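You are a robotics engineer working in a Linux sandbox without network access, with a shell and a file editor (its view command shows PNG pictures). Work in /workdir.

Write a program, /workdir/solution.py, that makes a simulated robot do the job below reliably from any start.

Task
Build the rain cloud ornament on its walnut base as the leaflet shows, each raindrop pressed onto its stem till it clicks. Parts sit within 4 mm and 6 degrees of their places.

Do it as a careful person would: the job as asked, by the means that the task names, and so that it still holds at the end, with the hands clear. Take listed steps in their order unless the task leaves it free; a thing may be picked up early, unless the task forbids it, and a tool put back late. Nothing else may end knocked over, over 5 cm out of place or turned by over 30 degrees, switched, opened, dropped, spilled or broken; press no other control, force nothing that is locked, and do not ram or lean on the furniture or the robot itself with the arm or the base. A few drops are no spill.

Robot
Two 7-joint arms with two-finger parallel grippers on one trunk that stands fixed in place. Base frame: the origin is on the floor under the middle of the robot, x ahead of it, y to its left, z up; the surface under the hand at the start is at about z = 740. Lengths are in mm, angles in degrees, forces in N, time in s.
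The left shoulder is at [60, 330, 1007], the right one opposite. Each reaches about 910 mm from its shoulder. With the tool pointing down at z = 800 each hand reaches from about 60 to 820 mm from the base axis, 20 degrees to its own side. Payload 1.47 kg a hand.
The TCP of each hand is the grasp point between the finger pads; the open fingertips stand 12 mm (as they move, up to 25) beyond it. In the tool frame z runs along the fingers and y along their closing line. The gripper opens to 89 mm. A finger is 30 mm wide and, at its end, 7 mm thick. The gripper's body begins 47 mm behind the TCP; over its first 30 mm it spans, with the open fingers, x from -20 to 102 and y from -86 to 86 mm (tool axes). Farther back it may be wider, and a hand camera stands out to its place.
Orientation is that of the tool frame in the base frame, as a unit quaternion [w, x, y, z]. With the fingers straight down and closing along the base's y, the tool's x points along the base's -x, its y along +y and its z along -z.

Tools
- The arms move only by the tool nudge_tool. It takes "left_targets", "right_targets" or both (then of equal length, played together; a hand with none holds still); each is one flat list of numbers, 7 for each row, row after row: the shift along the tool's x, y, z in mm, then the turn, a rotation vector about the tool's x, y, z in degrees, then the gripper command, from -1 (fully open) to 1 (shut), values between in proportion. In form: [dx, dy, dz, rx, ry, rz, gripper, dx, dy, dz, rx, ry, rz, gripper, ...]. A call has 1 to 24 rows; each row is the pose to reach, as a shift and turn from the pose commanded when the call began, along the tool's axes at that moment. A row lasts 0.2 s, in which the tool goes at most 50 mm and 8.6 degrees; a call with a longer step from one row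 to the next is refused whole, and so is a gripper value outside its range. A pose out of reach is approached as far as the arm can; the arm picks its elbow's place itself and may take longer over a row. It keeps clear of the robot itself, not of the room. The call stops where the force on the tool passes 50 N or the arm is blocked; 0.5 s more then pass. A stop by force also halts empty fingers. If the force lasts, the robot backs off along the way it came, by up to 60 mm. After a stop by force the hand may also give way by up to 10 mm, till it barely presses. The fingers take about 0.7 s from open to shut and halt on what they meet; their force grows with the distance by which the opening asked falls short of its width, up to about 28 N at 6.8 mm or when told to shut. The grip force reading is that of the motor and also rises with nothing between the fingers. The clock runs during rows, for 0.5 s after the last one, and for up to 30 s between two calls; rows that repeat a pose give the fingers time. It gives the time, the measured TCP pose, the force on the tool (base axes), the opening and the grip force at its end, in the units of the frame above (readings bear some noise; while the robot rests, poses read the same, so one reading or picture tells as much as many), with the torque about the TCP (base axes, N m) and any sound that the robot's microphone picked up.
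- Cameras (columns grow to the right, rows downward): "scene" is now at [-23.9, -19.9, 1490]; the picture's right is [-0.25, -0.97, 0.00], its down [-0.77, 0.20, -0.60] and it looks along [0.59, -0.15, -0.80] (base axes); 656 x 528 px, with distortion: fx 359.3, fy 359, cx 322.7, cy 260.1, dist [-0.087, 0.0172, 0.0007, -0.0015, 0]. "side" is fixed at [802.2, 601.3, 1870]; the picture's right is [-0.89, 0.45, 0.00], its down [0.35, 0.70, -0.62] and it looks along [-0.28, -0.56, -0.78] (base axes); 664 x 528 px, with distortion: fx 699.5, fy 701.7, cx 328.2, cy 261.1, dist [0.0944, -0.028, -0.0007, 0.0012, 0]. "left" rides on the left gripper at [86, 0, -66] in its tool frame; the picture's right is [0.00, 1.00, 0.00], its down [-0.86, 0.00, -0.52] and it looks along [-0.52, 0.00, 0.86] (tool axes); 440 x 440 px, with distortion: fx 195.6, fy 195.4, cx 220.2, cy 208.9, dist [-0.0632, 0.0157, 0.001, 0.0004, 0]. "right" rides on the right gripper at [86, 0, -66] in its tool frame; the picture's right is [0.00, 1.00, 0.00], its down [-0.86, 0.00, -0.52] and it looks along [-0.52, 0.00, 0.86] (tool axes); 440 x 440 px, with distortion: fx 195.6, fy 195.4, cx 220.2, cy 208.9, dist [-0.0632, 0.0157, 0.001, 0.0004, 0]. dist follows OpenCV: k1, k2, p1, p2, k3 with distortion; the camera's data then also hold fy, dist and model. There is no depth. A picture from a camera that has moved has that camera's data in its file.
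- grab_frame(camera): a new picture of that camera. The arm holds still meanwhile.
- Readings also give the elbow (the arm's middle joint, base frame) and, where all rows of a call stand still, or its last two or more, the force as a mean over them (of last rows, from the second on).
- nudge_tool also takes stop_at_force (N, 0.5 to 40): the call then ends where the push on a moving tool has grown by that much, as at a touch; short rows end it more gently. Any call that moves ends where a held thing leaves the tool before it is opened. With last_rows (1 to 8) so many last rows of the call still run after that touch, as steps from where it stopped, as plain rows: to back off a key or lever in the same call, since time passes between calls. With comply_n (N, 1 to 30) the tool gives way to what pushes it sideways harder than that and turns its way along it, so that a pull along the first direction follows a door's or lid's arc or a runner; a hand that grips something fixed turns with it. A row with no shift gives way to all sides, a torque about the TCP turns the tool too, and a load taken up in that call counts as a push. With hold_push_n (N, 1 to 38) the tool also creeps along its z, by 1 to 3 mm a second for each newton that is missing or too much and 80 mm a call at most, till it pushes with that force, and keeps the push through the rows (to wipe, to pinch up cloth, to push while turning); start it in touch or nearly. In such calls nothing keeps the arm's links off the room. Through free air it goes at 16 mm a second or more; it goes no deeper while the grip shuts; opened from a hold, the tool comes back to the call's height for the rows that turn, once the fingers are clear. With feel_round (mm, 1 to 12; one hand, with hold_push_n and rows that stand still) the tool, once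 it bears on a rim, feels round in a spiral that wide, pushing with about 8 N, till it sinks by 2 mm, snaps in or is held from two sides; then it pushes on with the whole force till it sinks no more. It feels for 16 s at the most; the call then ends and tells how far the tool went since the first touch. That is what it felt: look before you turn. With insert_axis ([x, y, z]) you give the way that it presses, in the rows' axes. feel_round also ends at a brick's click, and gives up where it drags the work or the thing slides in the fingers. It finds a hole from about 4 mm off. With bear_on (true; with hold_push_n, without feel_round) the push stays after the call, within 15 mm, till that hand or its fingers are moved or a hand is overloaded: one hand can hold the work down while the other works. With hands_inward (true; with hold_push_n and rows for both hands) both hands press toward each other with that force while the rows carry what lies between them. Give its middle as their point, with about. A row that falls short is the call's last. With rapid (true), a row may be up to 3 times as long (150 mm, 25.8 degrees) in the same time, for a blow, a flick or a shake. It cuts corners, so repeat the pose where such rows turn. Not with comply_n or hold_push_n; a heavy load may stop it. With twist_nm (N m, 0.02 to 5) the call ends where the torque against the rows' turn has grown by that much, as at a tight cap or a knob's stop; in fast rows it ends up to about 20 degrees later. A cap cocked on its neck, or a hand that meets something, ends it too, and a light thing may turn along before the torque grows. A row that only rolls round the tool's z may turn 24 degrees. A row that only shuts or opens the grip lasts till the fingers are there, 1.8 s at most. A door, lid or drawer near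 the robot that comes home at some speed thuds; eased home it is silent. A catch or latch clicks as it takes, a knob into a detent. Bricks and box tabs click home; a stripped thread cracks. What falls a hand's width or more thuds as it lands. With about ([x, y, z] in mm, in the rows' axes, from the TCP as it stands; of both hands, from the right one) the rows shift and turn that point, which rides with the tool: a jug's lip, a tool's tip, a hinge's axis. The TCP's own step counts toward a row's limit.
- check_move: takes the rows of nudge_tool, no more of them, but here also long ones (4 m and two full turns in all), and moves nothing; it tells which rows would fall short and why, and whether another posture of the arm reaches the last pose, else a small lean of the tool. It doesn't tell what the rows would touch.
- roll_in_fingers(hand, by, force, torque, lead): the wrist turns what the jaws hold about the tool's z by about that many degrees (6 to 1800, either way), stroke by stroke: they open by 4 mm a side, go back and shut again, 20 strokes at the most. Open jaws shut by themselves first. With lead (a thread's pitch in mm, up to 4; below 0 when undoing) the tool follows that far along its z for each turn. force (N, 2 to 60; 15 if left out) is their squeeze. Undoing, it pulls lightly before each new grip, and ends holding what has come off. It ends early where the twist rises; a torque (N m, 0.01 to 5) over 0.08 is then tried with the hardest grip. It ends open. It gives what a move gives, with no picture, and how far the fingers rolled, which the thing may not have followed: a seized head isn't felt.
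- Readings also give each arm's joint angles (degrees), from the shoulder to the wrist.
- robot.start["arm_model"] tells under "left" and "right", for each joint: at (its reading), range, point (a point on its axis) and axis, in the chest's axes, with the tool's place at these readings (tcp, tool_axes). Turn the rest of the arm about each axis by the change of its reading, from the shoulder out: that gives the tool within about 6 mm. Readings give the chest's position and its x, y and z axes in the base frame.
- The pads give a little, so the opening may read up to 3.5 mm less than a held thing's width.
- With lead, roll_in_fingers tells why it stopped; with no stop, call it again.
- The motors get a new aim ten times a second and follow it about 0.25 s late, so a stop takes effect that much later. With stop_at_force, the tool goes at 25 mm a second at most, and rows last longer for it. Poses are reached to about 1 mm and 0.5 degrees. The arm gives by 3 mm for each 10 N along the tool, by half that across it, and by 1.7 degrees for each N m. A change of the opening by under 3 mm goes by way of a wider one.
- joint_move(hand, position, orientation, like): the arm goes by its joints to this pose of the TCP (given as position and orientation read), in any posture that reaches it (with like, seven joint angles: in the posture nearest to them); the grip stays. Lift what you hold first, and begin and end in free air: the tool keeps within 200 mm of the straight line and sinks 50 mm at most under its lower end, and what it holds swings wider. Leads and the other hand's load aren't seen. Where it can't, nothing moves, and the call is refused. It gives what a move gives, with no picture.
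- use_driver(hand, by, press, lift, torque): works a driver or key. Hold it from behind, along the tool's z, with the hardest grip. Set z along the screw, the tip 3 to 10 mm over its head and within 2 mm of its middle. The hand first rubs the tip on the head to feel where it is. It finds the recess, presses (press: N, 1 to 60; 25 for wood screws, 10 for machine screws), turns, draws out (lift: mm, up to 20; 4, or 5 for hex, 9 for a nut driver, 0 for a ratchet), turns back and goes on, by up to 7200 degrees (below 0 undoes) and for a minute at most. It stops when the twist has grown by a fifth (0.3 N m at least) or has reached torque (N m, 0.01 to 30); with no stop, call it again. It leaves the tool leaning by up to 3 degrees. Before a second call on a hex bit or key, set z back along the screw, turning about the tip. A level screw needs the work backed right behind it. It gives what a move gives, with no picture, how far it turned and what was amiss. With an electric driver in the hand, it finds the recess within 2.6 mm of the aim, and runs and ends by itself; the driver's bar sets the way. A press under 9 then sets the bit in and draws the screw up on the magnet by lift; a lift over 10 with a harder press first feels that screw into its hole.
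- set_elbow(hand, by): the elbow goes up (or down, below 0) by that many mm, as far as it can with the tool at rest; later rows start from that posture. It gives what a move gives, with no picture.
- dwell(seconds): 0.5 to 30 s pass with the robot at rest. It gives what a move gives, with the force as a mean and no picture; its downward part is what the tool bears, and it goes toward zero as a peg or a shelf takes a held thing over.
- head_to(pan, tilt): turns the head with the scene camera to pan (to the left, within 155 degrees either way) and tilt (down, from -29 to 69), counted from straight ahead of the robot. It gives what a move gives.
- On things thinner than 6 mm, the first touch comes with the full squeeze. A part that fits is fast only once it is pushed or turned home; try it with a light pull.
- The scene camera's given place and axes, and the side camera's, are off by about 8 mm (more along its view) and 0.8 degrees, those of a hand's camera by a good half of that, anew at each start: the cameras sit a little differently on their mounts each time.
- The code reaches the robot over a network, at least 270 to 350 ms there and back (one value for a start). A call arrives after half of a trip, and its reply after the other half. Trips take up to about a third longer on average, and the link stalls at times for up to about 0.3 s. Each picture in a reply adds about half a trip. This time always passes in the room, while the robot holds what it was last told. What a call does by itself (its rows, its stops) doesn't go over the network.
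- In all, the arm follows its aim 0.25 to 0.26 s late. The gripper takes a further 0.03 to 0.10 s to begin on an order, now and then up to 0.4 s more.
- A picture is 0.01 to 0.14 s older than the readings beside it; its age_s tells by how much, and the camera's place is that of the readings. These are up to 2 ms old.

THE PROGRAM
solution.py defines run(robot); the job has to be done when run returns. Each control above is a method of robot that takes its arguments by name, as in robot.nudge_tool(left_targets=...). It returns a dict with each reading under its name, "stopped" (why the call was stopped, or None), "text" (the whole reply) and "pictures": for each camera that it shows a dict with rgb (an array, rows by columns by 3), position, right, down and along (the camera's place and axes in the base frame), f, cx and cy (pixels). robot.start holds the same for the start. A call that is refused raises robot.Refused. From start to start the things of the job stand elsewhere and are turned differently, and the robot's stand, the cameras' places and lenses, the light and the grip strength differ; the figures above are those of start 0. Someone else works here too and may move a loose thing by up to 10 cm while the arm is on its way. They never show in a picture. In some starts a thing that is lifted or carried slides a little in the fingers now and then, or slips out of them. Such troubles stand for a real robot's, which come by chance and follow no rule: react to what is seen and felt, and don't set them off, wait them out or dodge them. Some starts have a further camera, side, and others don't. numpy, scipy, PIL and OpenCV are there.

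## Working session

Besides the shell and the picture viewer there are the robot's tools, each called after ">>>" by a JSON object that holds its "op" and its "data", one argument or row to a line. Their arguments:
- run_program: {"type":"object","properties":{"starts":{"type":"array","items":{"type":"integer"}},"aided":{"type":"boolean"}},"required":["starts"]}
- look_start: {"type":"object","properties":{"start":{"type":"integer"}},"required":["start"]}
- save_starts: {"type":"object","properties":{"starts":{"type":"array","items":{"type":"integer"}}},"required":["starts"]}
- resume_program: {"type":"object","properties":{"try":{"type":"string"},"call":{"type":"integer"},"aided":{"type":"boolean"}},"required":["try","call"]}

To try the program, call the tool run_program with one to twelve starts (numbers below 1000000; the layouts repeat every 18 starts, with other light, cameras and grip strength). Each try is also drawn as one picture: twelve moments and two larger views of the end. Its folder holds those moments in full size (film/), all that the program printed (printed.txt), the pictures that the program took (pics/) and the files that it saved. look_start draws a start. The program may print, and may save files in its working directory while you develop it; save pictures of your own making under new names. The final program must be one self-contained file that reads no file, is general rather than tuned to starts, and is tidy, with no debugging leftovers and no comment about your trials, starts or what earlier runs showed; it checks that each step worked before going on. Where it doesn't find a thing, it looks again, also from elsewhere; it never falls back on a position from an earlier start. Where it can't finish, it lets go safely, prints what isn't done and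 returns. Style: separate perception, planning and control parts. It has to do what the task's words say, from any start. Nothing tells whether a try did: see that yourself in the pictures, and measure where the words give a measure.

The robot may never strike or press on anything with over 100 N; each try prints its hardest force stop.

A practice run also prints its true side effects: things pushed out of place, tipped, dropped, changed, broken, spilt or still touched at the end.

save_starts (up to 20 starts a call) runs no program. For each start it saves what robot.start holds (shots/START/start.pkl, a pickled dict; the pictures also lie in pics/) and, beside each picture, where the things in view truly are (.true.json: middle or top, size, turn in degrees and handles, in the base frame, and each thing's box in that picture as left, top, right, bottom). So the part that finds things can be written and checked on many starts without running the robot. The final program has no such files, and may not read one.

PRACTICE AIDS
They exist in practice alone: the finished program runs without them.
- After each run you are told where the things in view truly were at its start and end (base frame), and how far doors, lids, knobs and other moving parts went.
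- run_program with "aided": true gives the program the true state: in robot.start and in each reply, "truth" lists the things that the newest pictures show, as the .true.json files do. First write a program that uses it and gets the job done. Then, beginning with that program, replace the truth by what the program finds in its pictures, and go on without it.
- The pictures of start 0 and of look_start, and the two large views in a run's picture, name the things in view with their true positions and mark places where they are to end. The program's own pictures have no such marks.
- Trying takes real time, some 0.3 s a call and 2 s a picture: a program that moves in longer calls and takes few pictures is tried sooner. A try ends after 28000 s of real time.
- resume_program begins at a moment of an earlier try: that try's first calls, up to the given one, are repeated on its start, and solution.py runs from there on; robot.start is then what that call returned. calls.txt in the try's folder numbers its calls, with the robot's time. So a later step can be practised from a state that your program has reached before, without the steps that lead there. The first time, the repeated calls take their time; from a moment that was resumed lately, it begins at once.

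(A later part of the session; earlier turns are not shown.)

```bash
cd /workdir && ls && cat src/p0_kit.py
```

```text
ba0.py
cal.pkl
cam0.py
dev.py
ex2.py
ex_head.py
fit0.py
lib0.py
mont.py
pics
runs
shots
solution.py
src
start0
t1.py
"""Builds the rain cloud ornament on its walnut base.

Parts of this file: geometry and the kit's shapes, perception, planning,
control, and the job that ties them together. Lengths are in mm, angles in
degrees, poses are 4 x 4 matrices in the robot's base frame.
"""
import itertools

import cv2
import numpy as np
from scipy.spatial.transform import Rotation

# =============================================================================
# Geometry
# =============================================================================

UP = np.array([0.0, 0.0, 1.0])


def unit(v):
    return v / (np.linalg.norm(v, axis=-1, keepdims=True) + 1e-12)


def wrap(angle):
    return (angle + 180.0) % 360.0 - 180.0


def heading(v):
    return np.degrees(np.arctan2(v[..., 1], v[..., 0]))


def motion(six):
    """Pose(s) from a shift and a rotation vector."""
    six = np.asarray(six, float)
    pose = np.zeros(six.shape[:-1] + (4, 4))
    pose[..., :3, :3] = Rotation.from_rotvec(six[..., 3:], degrees=True).as_matrix()
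    pose[..., :3, 3] = six[..., :3]
    pose[..., 3, 3] = 1.0
    return pose


def difference(a, b):
    """Shift and rotation vector that lead from pose a to pose b, in a's axes."""
    step = np.linalg.inv(a) @ b
    turn = Rotation.from_matrix(step[..., :3, :3]).as_rotvec(degrees=True)
    return np.concatenate([step[..., :3, 3], turn], -1)


def frame(x=0.0, y=0.0, z=0.0, yaw=0.0):
    return motion([x, y, z, 0, 0, yaw])


def pitch(angle):
    return motion([0, 0, 0, 0, angle, 0])


def roll(angle):
    return motion([0, 0, 0, angle, 0, 0])


def shifted(pose, by):
    moved = np.array(pose)
    moved[..., :3, 3] += by
    return moved


def carry(pose, points):
    """Points given in a pose's frame (or in each of many), in the outer frame."""
    points = np.asarray(points, float)
    if points.ndim == 1:
        return pose[..., :3, :3] @ points + pose[..., :3, 3]
    return points @ np.swapaxes(pose[..., :3, :3], -1, -2) + pose[..., None, :3, 3]


def local(pose, points):
    return (points - pose[:3, 3]) @ pose[:3, :3]


def lattice(*axes):
    return np.stack(np.meshgrid(*axes, indexing="ij"), -1).reshape(-1, len(axes)).astype(float)


def box(centre, half, radius=0.0):
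    """A box with rounded edges: its core's centre and half size, and the rounding."""
    return np.array(centre, float), np.array(half, float), float(radius)


# =============================================================================
# The kit. A shape's origin is the middle of its foot; z is up, x its length.
# =============================================================================

def along_polygon(corners, step):
    """Evenly spread points on a closed polygon, and its direction at each."""
    closed = np.vstack([corners, corners[:1]])
    sides = np.diff(closed, axis=0)
    ends = np.r_[0, np.cumsum(np.linalg.norm(sides, axis=1))]
    count = max(8, int(ends[-1] / step))
    at = (np.arange(count) + 0.5) * ends[-1] / count
    side = np.searchsorted(ends, at) - 1
    direction = unit(sides[side])
    return closed[side] + direction * (at - ends[side])[:, None], direction


class Slab:
    """An outline (counter-clockwise, in x and y of `stance`) with a thickness."""

    round = False

    def __init__(self, outline, thickness, stance, boxes, step, openings=()):
        self.outline = np.array(outline, float)
        self.half = thickness / 2
        self.stance = stance
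        self.boxes = boxes
        self.openings = [along_polygon(rim, 2.0) for rim in openings]
        self.rim = along_polygon(self.outline, step)
        self.across = np.linspace(-0.7, 0.7, int(np.clip(thickness / step * 1.5, 1, 8))) * self.half
        self.corners = carry(stance, [[*p, w] for p in self.outline for w in (-self.half, self.half)])
        self.low = self.outline.min(0) - 1
        self.raster = np.zeros(np.int32(2 * (self.outline.max(0) + 2 - self.low))[::-1], np.uint8)
        cv2.fillPoly(self.raster, [np.int32(np.round(2 * (self.outline - self.low)))], 1)

    def contains(self, points):
        p = local(self.stance, points)
        cell = np.clip(np.round(2 * (p[..., :2] - self.low)).astype(int), 0, np.array(self.raster.shape[::-1]) - 1)
        return (self.raster[cell[..., 1], cell[..., 0]] > 0) & (abs(p[..., 2]) < self.half)

    def contour(self, eye):
        """Points and tangents of the edges that show from the eye."""
        seen = local(self.stance, eye)
        finest = 0.02 * np.linalg.norm(seen)
        points, tangents = [], []
        flat, direction = self.rim
        for side in (-1, 1):
            rim = np.c_[flat, np.full(len(flat), side * self.half)]
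            sight = unit(seen - rim)
            wall = sight[:, 0] * direction[:, 1] - sight[:, 1] * direction[:, 0]
            face = side * sight[:, 2]
            crease = (wall * 2 * self.half > finest) & (face * 50 > finest)
            shown = ((wall > 0) != (face > 0)) | crease
            points.append(rim[shown])
            tangents.append(np.c_[direction, np.zeros(len(flat))][shown])
        after = unit(np.roll(self.outline, -1, 0) - self.outline)
        before = np.roll(after, 1, 0)
        sight = unit(seen[:2] - self.outline)
        facing = [sight[:, 0] * d[:, 1] - sight[:, 1] * d[:, 0] for d in (before, after)]
        sharp = ((before * after).sum(1) < 0.8) & (np.minimum(*facing) > 0.3)
        for corner in self.outline[(facing[0] * facing[1] < 0) | sharp]:
            points.append(lattice([corner[0]], [corner[1]], self.across))
            tangents.append(np.tile(UP, (len(self.across), 1)))
        points = np.vstack([carry(self.stance, np.vstack(points))] + [p for p, _ in self.openings])
        tangents = np.vstack([np.vstack(tangents) @ self.stance[:3, :3].T] + [t for _, t in self.openings])
        rays = points[:, None] + unit(eye - points)[:, None] * np.geomspace(4, 200, 24)[:, None]
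        shown = ~self.contains(rays).any(1)
        return points[shown], tangents[shown]


class Lathe:
    """A convex body of revolution about z, from its profile of (radius, height)."""

    round = True

    def __init__(self, profile, boxes):
        self.profile = np.array(profile, float)
        self.boxes = boxes
        a = np.linspace(0, 2 * np.pi, 48, endpoint=False)
        self.corners = np.vstack([np.c_[r * np.cos(a), r * np.sin(a), z + 0 * a] for r, z in profile])

    def contains(self, points):
        radius = np.interp(points[..., 2], self.profile[:, 1], self.profile[:, 0], 0, 0)
        return np.hypot(points[..., 0], points[..., 1]) < radius

    def contour(self, eye):
        """Points and tangents of the silhouette, evenly spread as the eye sees it."""
        sight = unit(self.corners - eye)
        ahead = unit(sight.mean(0))
        plane = np.linalg.svd(ahead[None])[2][1:]
        flat = 200 * sight @ plane.T / (sight @ ahead)[:, None]
        hull = cv2.convexHull(np.float32(flat), returnPoints=False).ravel()
        hull = np.r_[hull, hull[0]]
        ends = np.r_[0, np.cumsum(np.linalg.norm(np.diff(flat[hull], axis=0), axis=1) + 1e-9)]
        at = (np.arange(120) + 0.5) * ends[-1] / 120
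        side = np.searchsorted(ends, at) - 1
        edge = np.diff(self.corners[hull], axis=0)[side]
        share = (at - ends[side]) / np.diff(ends)[side]
        return self.corners[hull][side] + edge * share[:, None], unit(edge)


def block(length, width, height, holes=()):
    a = np.linspace(0, 2 * np.pi, 48, endpoint=False)
    rims = [np.c_[x + r * np.cos(a), y + r * np.sin(a), height + 0 * a] for x, y, r in holes]
    outline = np.array([[1, 1], [-1, 1], [-1, -1], [1, -1]]) * [length / 2, width / 2]
    solid = box([0, 0, height / 2], [length / 2, width / 2, height / 2])
    return Slab(outline, height, frame(z=height / 2), [solid], 5.0, rims)


def rod(radius, length):
    profile = [(radius - 1, 0), (radius, 1), (radius, length - 1), (radius - 1, length)]
    return Lathe(profile, [box([0, 0, length / 2], [0, 0, length / 2 - radius + 1], radius)])


def puffs(discs):
    """Upper outline of overlapping discs (x, z, radius), from right to left."""
    middle = np.array([0.0, min(z for _, z, _ in discs)])
    a = np.radians(np.arange(-90, 271, 3.0))
    outline = []
    for x, z, r in discs:
        ring = np.c_[x + r * np.cos(a), z + r * np.sin(a)]
        outer = np.all([np.hypot(*(ring - [u, v]).T) > s - 1e-6 for u, v, s in discs], 0)
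        upper = (ring[:, 1] > middle[1]) | ((z == middle[1]) & (abs(ring[:, 0]) >= abs(x) - 1e-6))
        outline += list(ring[outer & upper & (ring[:, 1] >= -0.1)])
    return outline


def slot_rim(x):
    u = np.linspace(-8.4, 8.4, 9)
    return np.array([[x + s * v, s * 5.4, 54 + np.sqrt(36 ** 2 - v ** 2)] for s in (-1, 1) for v in u])


def sun_rays():
    a = np.radians(-54 + 18 * np.arange(17))
    r = np.where(np.arange(17) % 2, 22.0, 30.0)
    return list(np.c_[r * np.cos(a), 58 + r * np.sin(a)])


TABLE_Z = 740.0
BASE_HEIGHT, HOLE_DEPTH = 26.0, 18.0
RACK_HEIGHT, RACK_FLOOR = 30.0, 5.0
HOLDER_HEIGHT, HOLDER_FLOOR = 22.0, 6.0
SLOT_X, SLOT_FLOOR, SLOT_RIM = 62.0, 66.0, 90.0
BASE_HOLES = {"short stem": (-72, 0, 72), "long stem": (-36, 36), "post": (-110, 110)}
RACK_HOLES = {"short stem": ((-40, -22), (0, -22), (40, -22)),
              "long stem": ((-20, 22), (20, 22)),
              "post": ((-60, 22), (60, 22))}
HOLDER_SLOTS = (-45.0, 45.0)
LENGTH = {"short stem": 60.0, "long stem": 100.0, "post": 175.0, "raindrop": 35.0,
          "white cloud": 106.0, "gray cloud": 66.0, "sun": 88.0}
SEAT_DEPTH = {"short stem": HOLE_DEPTH, "long stem": HOLE_DEPTH, "post": HOLE_DEPTH, "raindrop": 9.0,
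              "white cloud": 20.0, "gray cloud": SLOT_RIM - SLOT_FLOOR, "sun": SLOT_RIM - SLOT_FLOOR}

SHAPES = {
    "base": block(280, 96, BASE_HEIGHT, [(x, 0, 5.15 if kind == "post" else 4.15)
                                         for kind, xs in BASE_HOLES.items() for x in xs]),
    "rack": block(156, 80, RACK_HEIGHT),
    "holder": block(140, 44, HOLDER_HEIGHT),
    "leaflet": Slab([[210, 0], [210, 306], [-210, 306], [-210, 0]], 2, roll(60),
                    [box([0, z * 0.577 + 23, z - 13], [190, 0, 0], 27) for z in range(10, 270, 14)]
                    + [box([0, 110, 25], [210, 80, 25])], 10.0),
    "short stem": rod(4, LENGTH["short stem"]),
    "long stem": rod(4, LENGTH["long stem"]),
    "post": rod(5, LENGTH["post"]),
    "raindrop": Lathe([(7.5, 0), (10.5, 3), (12, 8), (12, 11), (10.3, 17), (6.5, 25), (0.5, 35)],
                      [box([0, 0, 10], [0, 0, 0], 12), box([0, 0, 21], [0, 0, 0], 8.5),
                       box([0, 0, 31], [0, 0, 0], 4)]),
    "white cloud": Slab(puffs([(108, 28, 30), (62, 54, 36), (0, 62, 44), (-62, 54, 36), (-108, 28, 30)]),
                        24, roll(90),
                        [box([0, 0, 29], [128, 2, 19], 10), box([0, 0, 45], [82, 2, 35], 10),
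                         box([0, 0, 53], [20, 2, 43], 10)],
                        5.0, [slot_rim(-SLOT_X), slot_rim(SLOT_X)]),
    "gray cloud": Slab([[-8, 30], [-8, 0], [8, 0], [8, 30]] + puffs([(18, 43, 13), (0, 50, 16), (-18, 43, 13)]),
                       10, roll(90),
                       [box([0, 0, 43], [26, 0, 8], 5), box([0, 0, 33], [3, 0, 28], 5)], 2.0),
    "sun": Slab([[-8, 36.7], [-8, 0], [8, 0], [8, 36.7]] + sun_rays(), 10, roll(90),
                [box([0, 0, 58], [23, 0, 18], 5), box([0, 0, 44], [3, 0, 39], 5)], 2.0),
}


class Thing:
    """Something in the room: its kind, its pose, and what it stands in, if anything."""

    def __init__(self, kind, pose, support=None, shape=None):
        self.kind = kind
        self.shape = shape or SHAPES[kind]
        self.support = support
        self.pose = pose

    @property
    def pose(self):
        return self.support.pose @ self.offset if self.support else self.offset

    @pose.setter
    def pose(self, pose):
        self.offset = np.linalg.inv(self.support.pose) @ pose if self.support else pose

    @property
    def middle(self):
        corners = self.shape.corners
        return carry(self.pose, (corners.min(0) + corners.max(0)) / 2)

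    @property
    def upright(self):
        return self.pose[2, 2] > 0.95

    def put(self, pose, support=None):
        self.support = support
        self.pose = pose

    def distance(self, points):
        """How far points are from the thing's rough outer form; below zero inside."""
        points = local(self.pose, points)
        gaps = []
        for centre, half, radius in self.shape.boxes:
            d = abs(points - centre) - half
            outside = np.maximum(d, 0)
            gaps.append(np.sqrt(np.einsum("...i,...i", outside, outside)) + np.minimum(d.max(-1), 0) - radius)
        return np.min(gaps, 0)


# The gripper, in the tool frame.
FULL_OPENING = 89.0
CAMERA_ON_TOOL = frame(86.4, 0, -66.3) @ pitch(-31.13) @ frame(yaw=90)


def finger_tip(opening):
    """How far the fingertips stand beyond the TCP; they swing on 55 mm links."""
    return np.sqrt(55.0 ** 2 - (opening / 2 - 9.0) ** 2) - 30.0
```

```bash
cd /workdir && cat src/p1_see.py && cat dev.py && cat t1.py && cat mont.py
```

```text
# =============================================================================
# Perception
# =============================================================================

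class Mount:
    """How a camera really sits, as a motion away from its stated pose."""

    def __init__(self):
        self.error = np.zeros(6)


class View:
    """A picture with its camera."""

    def __init__(self, picture, mount, opening=None):
        self.rgb = np.float32(picture["rgb"])
        self.mount = mount
        axes = np.array([picture["right"], picture["down"], picture["along"]], float).T
        self.stated = frame(*picture["position"])
        self.stated[:3, :3] = Rotation.from_matrix(axes).as_matrix()
        self.focal = np.array([picture["f"], picture.get("fy", picture["f"])], float)
        self.centre = np.array([picture["cx"], picture["cy"]], float)
        self.dist = np.r_[np.ravel(picture.get("dist", [])), np.zeros(5)][:5]
        self.clear = np.zeros(self.rgb.shape[:2], np.uint8)
        self.clear[3:-3, 3:-3] = 1
        if opening is not None:
            self._mask_gripper(opening)
        self._colours = None

    @property
    def pose(self):
        return self.stated @ motion(self.mount.error)

    @property
    def eye(self):
        return self.pose[:3, 3]

    @property
    def tool(self):
        return self.stated @ np.linalg.inv(CAMERA_ON_TOOL)

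    def project(self, points):
        p = local(self.pose, points)
        depth = np.maximum(p[..., 2], 0.3 * np.hypot(p[..., 0], p[..., 1]) + 1e-6)
        x, y = p[..., 0] / depth, p[..., 1] / depth
        k1, k2, p1, p2, k3 = self.dist
        r = x * x + y * y
        gain = 1 + r * (k1 + r * (k2 + r * k3))
        bent = [x * gain + 2 * p1 * x * y + p2 * (r + 2 * x * x), y * gain + p1 * (r + 2 * y * y) + 2 * p2 * x * y]
        return np.stack(bent, -1) * self.focal + self.centre

    def on_level(self, pixel, z):
        """The point at height z that shows at a pixel."""
        matrix = np.array([[self.focal[0], 0, self.centre[0]], [0, self.focal[1], self.centre[1]], [0, 0, 1]])
        flat = cv2.undistortPoints(np.float64(pixel).reshape(1, 1, 2), matrix, self.dist).ravel()
        ray = self.pose[:3, :3] @ np.r_[flat, 1]
        return self.eye + ray * (z - self.eye[2]) / min(ray[2], -1e-3)

    def shows(self, points, hiders=()):
        """Which points are in the picture, and not behind the gripper or a hider."""
        shown = sample(self.clear, self.project(points), cv2.INTER_NEAREST) > 0
        eye = self.eye
        for thing in hiders:
            start = local(thing.pose, points)
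            ray = local(thing.pose, eye) - start + 1e-9
            for centre, half, radius in thing.shape.boxes:
                a = (centre - half - radius - start) / ray
                b = (centre + half + radius - start) / ray
                enter, leave = np.minimum(a, b).max(-1), np.maximum(a, b).min(-1)
                shown &= ~((enter < leave) & (leave > 0.002) & (enter < 1))
        return shown

    def _mask_gripper(self, opening):
        tip, gap = finger_tip(opening), opening / 2
        solids = [lattice([-28, 28], np.linspace(-55, 55, 9), [-45, -75])]
        for side in (-1, 1):
            solids.append(lattice([-17, 17], side * (gap + np.array([-0.8, 14])), [tip + 1, tip - 45]))
            solids.append(np.vstack([lattice([-17, 17], side * (gap + np.array([1, 22])), [tip - 36, -47]),
                                     lattice([-10, 10], [side * (gap + 58)], [tip - 62, -75])]))
        for solid in solids:
            pixels = np.clip(self.project(carry(self.tool, solid)), -2000, 2000)
            cv2.fillConvexPoly(self.clear, cv2.convexHull(np.int32(np.round(pixels))), 0)

    @property
    def colours(self):
        """Log ratios to the table's own colour: brightness, red to green, blue to green."""
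        if self._colours is None:
            logs = np.log(cv2.GaussianBlur(self.rgb, (0, 0), 0.7) + 4)
            channels = np.dstack([logs[..., 1], logs[..., 0] - logs[..., 1], logs[..., 2] - logs[..., 1]])
            table = lattice(np.arange(220, 900, 12), np.arange(-800, 400, 12), [TABLE_Z])
            table = table[self.shows(table)]
            seen = sample(channels, self.project(table)) if len(table) > 50 else channels[self.clear > 0]
            plain = seen[np.hypot(seen[:, 1], seen[:, 2] - 0.05) < 0.25]
            self._colours = channels - np.median(plain if len(plain) > 20 else seen, 0)
        return self._colours

    def ink(self, kind):
        """For each pixel, how much it has that kind of thing's colour (0 to 1)."""
        light, red, blue = np.moveaxis(self.colours, -1, 0)
        margins = COLOUR_RULES[kind](light, red, blue)
        return np.float32(np.clip(0.5 + np.min(margins, 0) / 0.1, 0, 1))


def pale_wood(light, red, blue):
    return light + 0.5, red - 0.08, -blue - 0.28, -blue - 1.6 * red, 1.0 + blue


def white(light, red, blue):
    return light - 0.2, 0.22 - abs(red), 0.28 - abs(blue)


COLOUR_RULES = {
    "base": lambda light, red, blue: (0.15 - light, red - 0.14, -blue - 0.02, blue + 1.5 * red),
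    "rack": pale_wood,
    "holder": pale_wood,
    "leaflet": white,
    "white cloud": white,
    "raindrop": lambda light, red, blue: (blue - 0.25, -red - 0.15),
    "post": lambda light, red, blue: (red - 0.05, -blue - 0.8),
    "sun": lambda light, red, blue: (red - 0.05, -blue - 1.0),
    "plate": lambda light, red, blue: (-blue - 0.45, -blue - 1.7 * red),
}


def sample(image, pixels, method=cv2.INTER_LINEAR):
    """The image's values at any array of (column, row) places; zero outside."""
    flat = np.float32(np.clip(pixels, -9, 9999)).reshape(-1, 2)
    padded = np.zeros((-(-max(len(flat), 1) // 1024), 1024, 2), np.float32)
    padded.reshape(-1, 2)[:len(flat)] = flat
    values = cv2.remap(image, padded, None, method).reshape((-1,) + image.shape[2:])
    return values[:len(flat)].reshape(pixels.shape[:-1] + image.shape[2:])


# ---- Fitting a shape's edges to pictures ------------------------------------

ON_TABLE = (30, 30, 0, 0, 0, 10)
EDGE_CONTRAST = 7.0


def visible_edges(shape, pose, view, hiders=()):
    """A shape's edge points that the view shows, with their pixels and normals there."""
    points, tangents = shape.contour(local(pose, view.eye))
    shown = view.shows(carry(pose, points), hiders)
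    points, tangents = points[shown], tangents[shown]
    pixels = view.project(carry(pose, points))
    ahead = unit(view.project(carry(pose, points + 0.1 * tangents)) - pixels)
    return points, pixels, np.c_[ahead[:, 1], -ahead[:, 0]]


def find_edges(view, pixels, normals, reach):
    """Offset along each normal to the picture's edge there, and whether there is one."""
    steps = np.arange(-reach - 1.5, reach + 1.51, 0.25)
    places = pixels[:, None] + normals[:, None] * steps[:, None]
    sideways = normals[:, None, ::-1] * [0.7, -0.7]
    profile = sum(sample(view.rgb, places + k * sideways, cv2.INTER_CUBIC) for k in (-1, 0, 1)) / 3
    contrast = np.linalg.norm(profile[:, 6:] - profile[:, :-6], axis=2)
    steps = steps[3:-3]
    peak = np.zeros_like(contrast, bool)
    peak[:, 1:-1] = (contrast[:, 1:-1] >= contrast[:, 2:]) & (contrast[:, 1:-1] > contrast[:, :-2])
    merit = peak * np.sqrt(contrast) * np.exp(-0.5 * (steps / reach) ** 2) * (abs(steps) <= reach)
    best = merit.argmax(1)
    height = contrast[np.arange(len(best)), best]
    weight = np.clip(contrast - 0.6 * height[:, None], 0, None) * (abs(steps - steps[best][:, None]) < 1.1)
    offset = (weight * steps).sum(1) / (weight.sum(1) + 1e-9)
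    return offset, (merit.max(1) > 0) & (height > EDGE_CONTRAST)


def agreement(shape, pose, views, hiders=()):
    """The share of the shape's visible edge points that lie on an edge of the pictures."""
    hits = count = 0
    for view in views:
        _, pixels, normals = visible_edges(shape, pose, view, hiders)
        offset, found = find_edges(view, pixels, normals, 2.5)
        hits += np.sum(found & (abs(offset) < 0.75))
        count += len(found)
    return hits / max(count, 25)


def fit(things, views, freedom, hiders=(), reaches=(3, 2, 1.3), mount=None):
    """Moves things, and a camera's mount if given, till their edges match the views.

    freedom is how far each may plausibly be off, along and about its own axes.
    """
    free = np.flatnonzero(freedom)
    spread = np.r_[np.tile(np.array(freedom, float)[free], len(things)), [4, 4, 6, 0.6, 0.6, 0.6] if mount else []]
    starts = [thing.pose for thing in things]
    state = np.r_[np.zeros(len(free) * len(things)), mount.error if mount else []]

    def poses(values):
        if mount:
            mount.error = values[-6:]
        six = np.zeros((len(things), 6))
        six[:, free] = values[:len(free) * len(things)].reshape(len(things), -1)
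        return np.array(starts) @ motion(six)

    def misses(values, matches):
        now = poses(values)
        return np.concatenate([((view.project(carry(now[i], points)) - pixels) * normals).sum(1)
                               for i, view, points, pixels, normals in matches])

    for reach in reaches:
        matches = []
        for (i, pose), view in itertools.product(enumerate(poses(state)), views):
            others = [t for t in hiders if t is not things[i]]
            points, pixels, normals = visible_edges(things[i].shape, pose, view, others)
            offset, found = find_edges(view, pixels, normals, reach)
            matches.append((i, view, points[found], (pixels + normals * offset[:, None])[found], normals[found]))
        miss = misses(state, matches)
        slope = np.array([(misses(state + 0.01 * e, matches) - miss) / 0.01 for e in np.eye(len(state))]).T
        step = np.zeros(len(state))
        for scale in np.geomspace(reach, 0.2 * reach, 8):
            weight = 1 / (1 + ((miss + slope @ step) / scale) ** 2)
            step = -np.linalg.solve((slope.T * weight) @ slope + np.diag(spread ** -2.0),
                                    (slope.T * weight) @ miss + state / spread ** 2)
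        state = state + step
    for thing, pose in zip(things, poses(state)):
        thing.pose = pose


def edge_scores(shape, pose, candidates, views, hiders=(), blur=1.0):
    """How well the shape's edges meet the pictures' at each candidate pose near a pose."""
    total, count = np.zeros(len(candidates)), 0
    for view in views:
        points, _, normals = visible_edges(shape, pose, view, hiders)
        thin = slice(None, None, len(points) // 120 + 1)
        points, normals = points[thin], normals[thin]
        seen = sample(edge_field(view, blur), view.project(carry(candidates, points)))
        doubled = np.c_[normals[:, 0] ** 2 - normals[:, 1] ** 2, 2 * normals[:, 0] * normals[:, 1]]
        total += np.einsum("cpk,pk->c", seen, np.float32(doubled))
        count += len(points)
    return total / max(count, 25)


def edge_field(view, blur):
    """Per pixel, the edge's doubled direction, as a vector that is longer for a clearer edge."""
    smooth = cv2.GaussianBlur(view.rgb, (0, 0), blur)
    dy, dx = np.gradient(smooth, axis=(0, 1))
    field = np.dstack([(dx * dx - dy * dy).sum(2), 2 * (dx * dy).sum(2)])
    size = np.linalg.norm(field, axis=2, keepdims=True) + 1e-6
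    return np.float32(field / size * np.sqrt(size) / (np.sqrt(size) + 8 / blur) * view.clear[..., None])


def snap(thing, views, span, turn, hiders=()):
    """Slides and turns a roughly placed thing on the table to where its edges fit best."""
    for blur, share in ((2.0, 1.0), (1.0, 0.25)):
        shifts = np.linspace(-span, span, 13) * share
        turns = np.linspace(-turn, turn, 9) * share if turn else [0]
        pivot = frame(*thing.middle)
        candidates = pivot @ motion(lattice(shifts, shifts, [0], [0], [0], turns)) @ np.linalg.inv(pivot) @ thing.pose
        others = [t for t in hiders if t is not thing]
        thing.pose = candidates[edge_scores(thing.shape, thing.pose, candidates, views, others, blur).argmax()]


# ---- Finding things by their colour -----------------------------------------

CELL = 4.0
AREA_X, AREA_Y = np.arange(150, 1080, CELL), np.arange(-900, 900, CELL)


def colour_map(kind, views, z):
    """Seen from above, how much of that kind's colour the views show at a height."""
    points = lattice(AREA_X, AREA_Y, [z])
    total, count = np.zeros(len(points)), np.full(len(points), 0.2)
    for view in views:
        pixels = view.project(points)
        shown = sample(view.clear, pixels, cv2.INTER_NEAREST)
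        total += shown * sample(view.ink(kind), pixels)
        count += shown
    return np.float32(total / count).reshape(len(AREA_X), len(AREA_Y))


def sections(kind):
    """Level cuts through a shape: the height, the places inside it, and those just around."""
    if kind == "leaflet":
        row, ends = np.arange(-204, 205, 3.0), np.r_[-245:-215:3.0, 215:245:3.0]
        cuts = [(z, lattice(row, [z * 0.577]), lattice(ends, [z * 0.577])) for z in (60, 130)]
        return cuts + [(0, lattice(row, [6, 10]), lattice(row, [-12, -20]))]
    shape = SHAPES[kind]
    top = shape.corners[:, 2].max()
    axis = np.arange(-170, 171, 2.0)
    places = lattice(axis, axis)
    cuts = []
    for z in ((0.45 * top, 0.7 * top) if kind == "white cloud" else (top - 1,)):
        inside = np.uint8(shape.contains(np.c_[places, np.full(len(places), z)])).reshape(len(axis), -1)
        around = cv2.dilate(inside, np.ones((19, 19))) - cv2.dilate(inside, np.ones((7, 7)))
        cuts.append((z, places[inside.ravel() > 0], places[around.ravel() > 0]))
    return cuts


def spot(kind, views, table, count=1):
    """The likeliest rough poses of a large thing, anywhere on the table."""
    cuts = sections(kind)
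    maps = [colour_map(kind, views, table + z) for z, _, _ in cuts]
    yaws = np.arange(-140, -39, 4) if kind == "leaflet" else np.arange(-180, 0, 4)
    best, best_yaw = np.full(maps[0].shape, -9.0), np.zeros(maps[0].shape)
    for yaw in yaws:
        score = 0
        for picture, (_, inside, around) in zip(maps, cuts):
            kernel = np.zeros((141, 141), np.float32)
            for places, sign in ((inside, 1), (around, -1)):
                cells = np.round(places @ frame(yaw=yaw)[:2, :2].T / CELL).astype(int) + 70
                np.add.at(kernel, tuple(cells.T), sign / len(places) / len(cuts))
            score = score + cv2.filter2D(picture, -1, kernel, borderType=cv2.BORDER_CONSTANT)
        best_yaw[score > best] = yaw
        best = np.maximum(best, score)
    found = []
    for _ in range(count):
        i, j = np.unravel_index(best.argmax(), best.shape)
        if best[i, j] > 0.15:
            found.append(Thing(kind, frame(AREA_X[i], AREA_Y[j], table, best_yaw[i, j])))
        cv2.circle(best, (int(j), int(i)), 70 if kind == "leaflet" else 16, -9.0, -1)
    return found
import glob,pickle,sys,time,json
exec(''.join(open(f).read() for f in sorted(glob.glob('/workdir/src/p*.py'))))
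from mont import mont
np.set_printoptions(suppress=True,linewidth=200,precision=2)
NAME={'walnut base':'base','brass post':'post','small gray cloud':'gray cloud'}
STARTS=(0,1,3,4,5,7,9,10,11,12,16,17)
def load(d):
    S=pickle.load(open(f'/workdir/runs/{d}/shots.pkl','rb'));M={c:Mount() for c in('left','right','scene','side')};V=[]
    for p in S:
        c=p['cam'];v=View(p,M[c],p['read'].get(c+'_gripper_width'));v.tag=p['tag'];v.cam=c;v.truth=p['truth'];V.append(v)
    return V,M
def true_things(tr):
    out=[Thing(NAME.get(t['name'],t['name']),frame(*t['centre'][:2],t['foot_top_z'][0],t['yaw'])) for t in tr]
    P=[t for t in out if t.kind=='post']
    if len(P)==2: out.append(Thing('rack',frame(P[0].pose[0,3]-22,(P[0].pose[1,3]+P[1].pose[1,3])/2,740,-90)))
    for t in list(out):
        if t.kind=='sun': out.append(Thing('holder',frame(t.pose[0,3],t.pose[1,3]+45,740,-90)))
    return out
def start_truth(s):
    from lib0 import truth
    return true_things(truth(s%18))
def desc(t): return np.r_[t.pose[:3,3],heading(t.pose[:3,0])].round(1)
def draw(v,things,hiders=(),s=2,crop=None,gain=1.3):
    im=np.clip(cv2.resize(v.rgb[...,::-1]*(0.6+0.4*v.clear[...,None]).astype(np.float32),None,fx=s,fy=s,interpolation=cv2.INTER_CUBIC)*gain,0,255).astype(np.uint8)
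    for t in things:
        _,px,n=visible_edges(t.shape,t.pose,v,[h for h in hiders if h is not t]);o,f=find_edges(v,px,n,2.5)
        for p,g in zip(px,f&(abs(o)<.75)): cv2.circle(im,tuple(np.int32(np.round((p+.5)*s-.5))),1 if s>1.5 else 0,(0,255,0) if g else (0,0,255),-1)
    if crop:
        c=np.int32(v.project(things[0].middle)*s);im=cv2.getRectSubPix(im,(crop,crop),(float(c[0]),float(c[1])))
    return im
from dev import *
cal={}
for s in STARTS:
    V,M=load(f'007_start{s}');T=start_truth(s);g=lambda k:[t for t in T if t.kind==k][0]
    sv=[v for v in V if v.tag in('survey','scene')]
    t0=time.time();out=[]
    for k,n in (('base',2),('rack',3),('holder',3),('white cloud',3)):
        c=spot(k,sv,740,n);e=[np.linalg.norm(t.pose[:2,3]-g(k).pose[:2,3]) for t in c]
        out.append(f'{k[:5]} #{np.argmin(e)} {min(e):.0f}' if e else k+' none')
    t1=time.time()-t0
    for k,h,tag in (('base','right','base'),('rack','left','rack')):
        b=g(k);d0=desc(b);vs=[v for v in V if v.tag in(tag,'survey') and v.cam==h]
        fit([b],vs,(30,30,3,0,0,10),T,(7,5,3,2,1.3,1.3),M[h]);out.append(f'{desc(b)-d0} {M[h].error} {agreement(b.shape,b.pose,vs,[t for t in T if t is not b]):.2f}')
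    cal[s]={h:M[h].error for h in M}
    print(s,f'{t1:.1f}',*out,sep=' | ')
pickle.dump(cal,open('cal.pkl','wb'))
import sys,cv2,numpy as np
def mont(files,out,cols=3,scale=1.5,rot=True,crop=None,gain=1.0,label=True):
    ims=[]
    for f in files:
        im=cv2.imread(f) if isinstance(f,str) else f
        if crop: im=im[crop[1]:crop[3],crop[0]:crop[2]]
        if rot: im=im[::-1,::-1]
        im=cv2.resize(im,None,fx=scale,fy=scale,interpolation=cv2.INTER_CUBIC)
        im=np.clip(im*float(gain),0,255).astype(np.uint8)
        if label and isinstance(f,str): cv2.putText(im,f.split('/')[-1][:-4],(3,15),0,0.5,(0,255,255))
        ims.append(im)
    h=max(i.shape[0] for i in ims);w=max(i.shape[1] for i in ims)
    rows=(len(ims)+cols-1)//cols
    M=np.zeros((rows*h,cols*w,3),np.uint8)
    for k,i in enumerate(ims): M[k//cols*h:k//cols*h+i.shape[0],k%cols*w:k%cols*w+i.shape[1]]=i
    cv2.imwrite(out,M)
```

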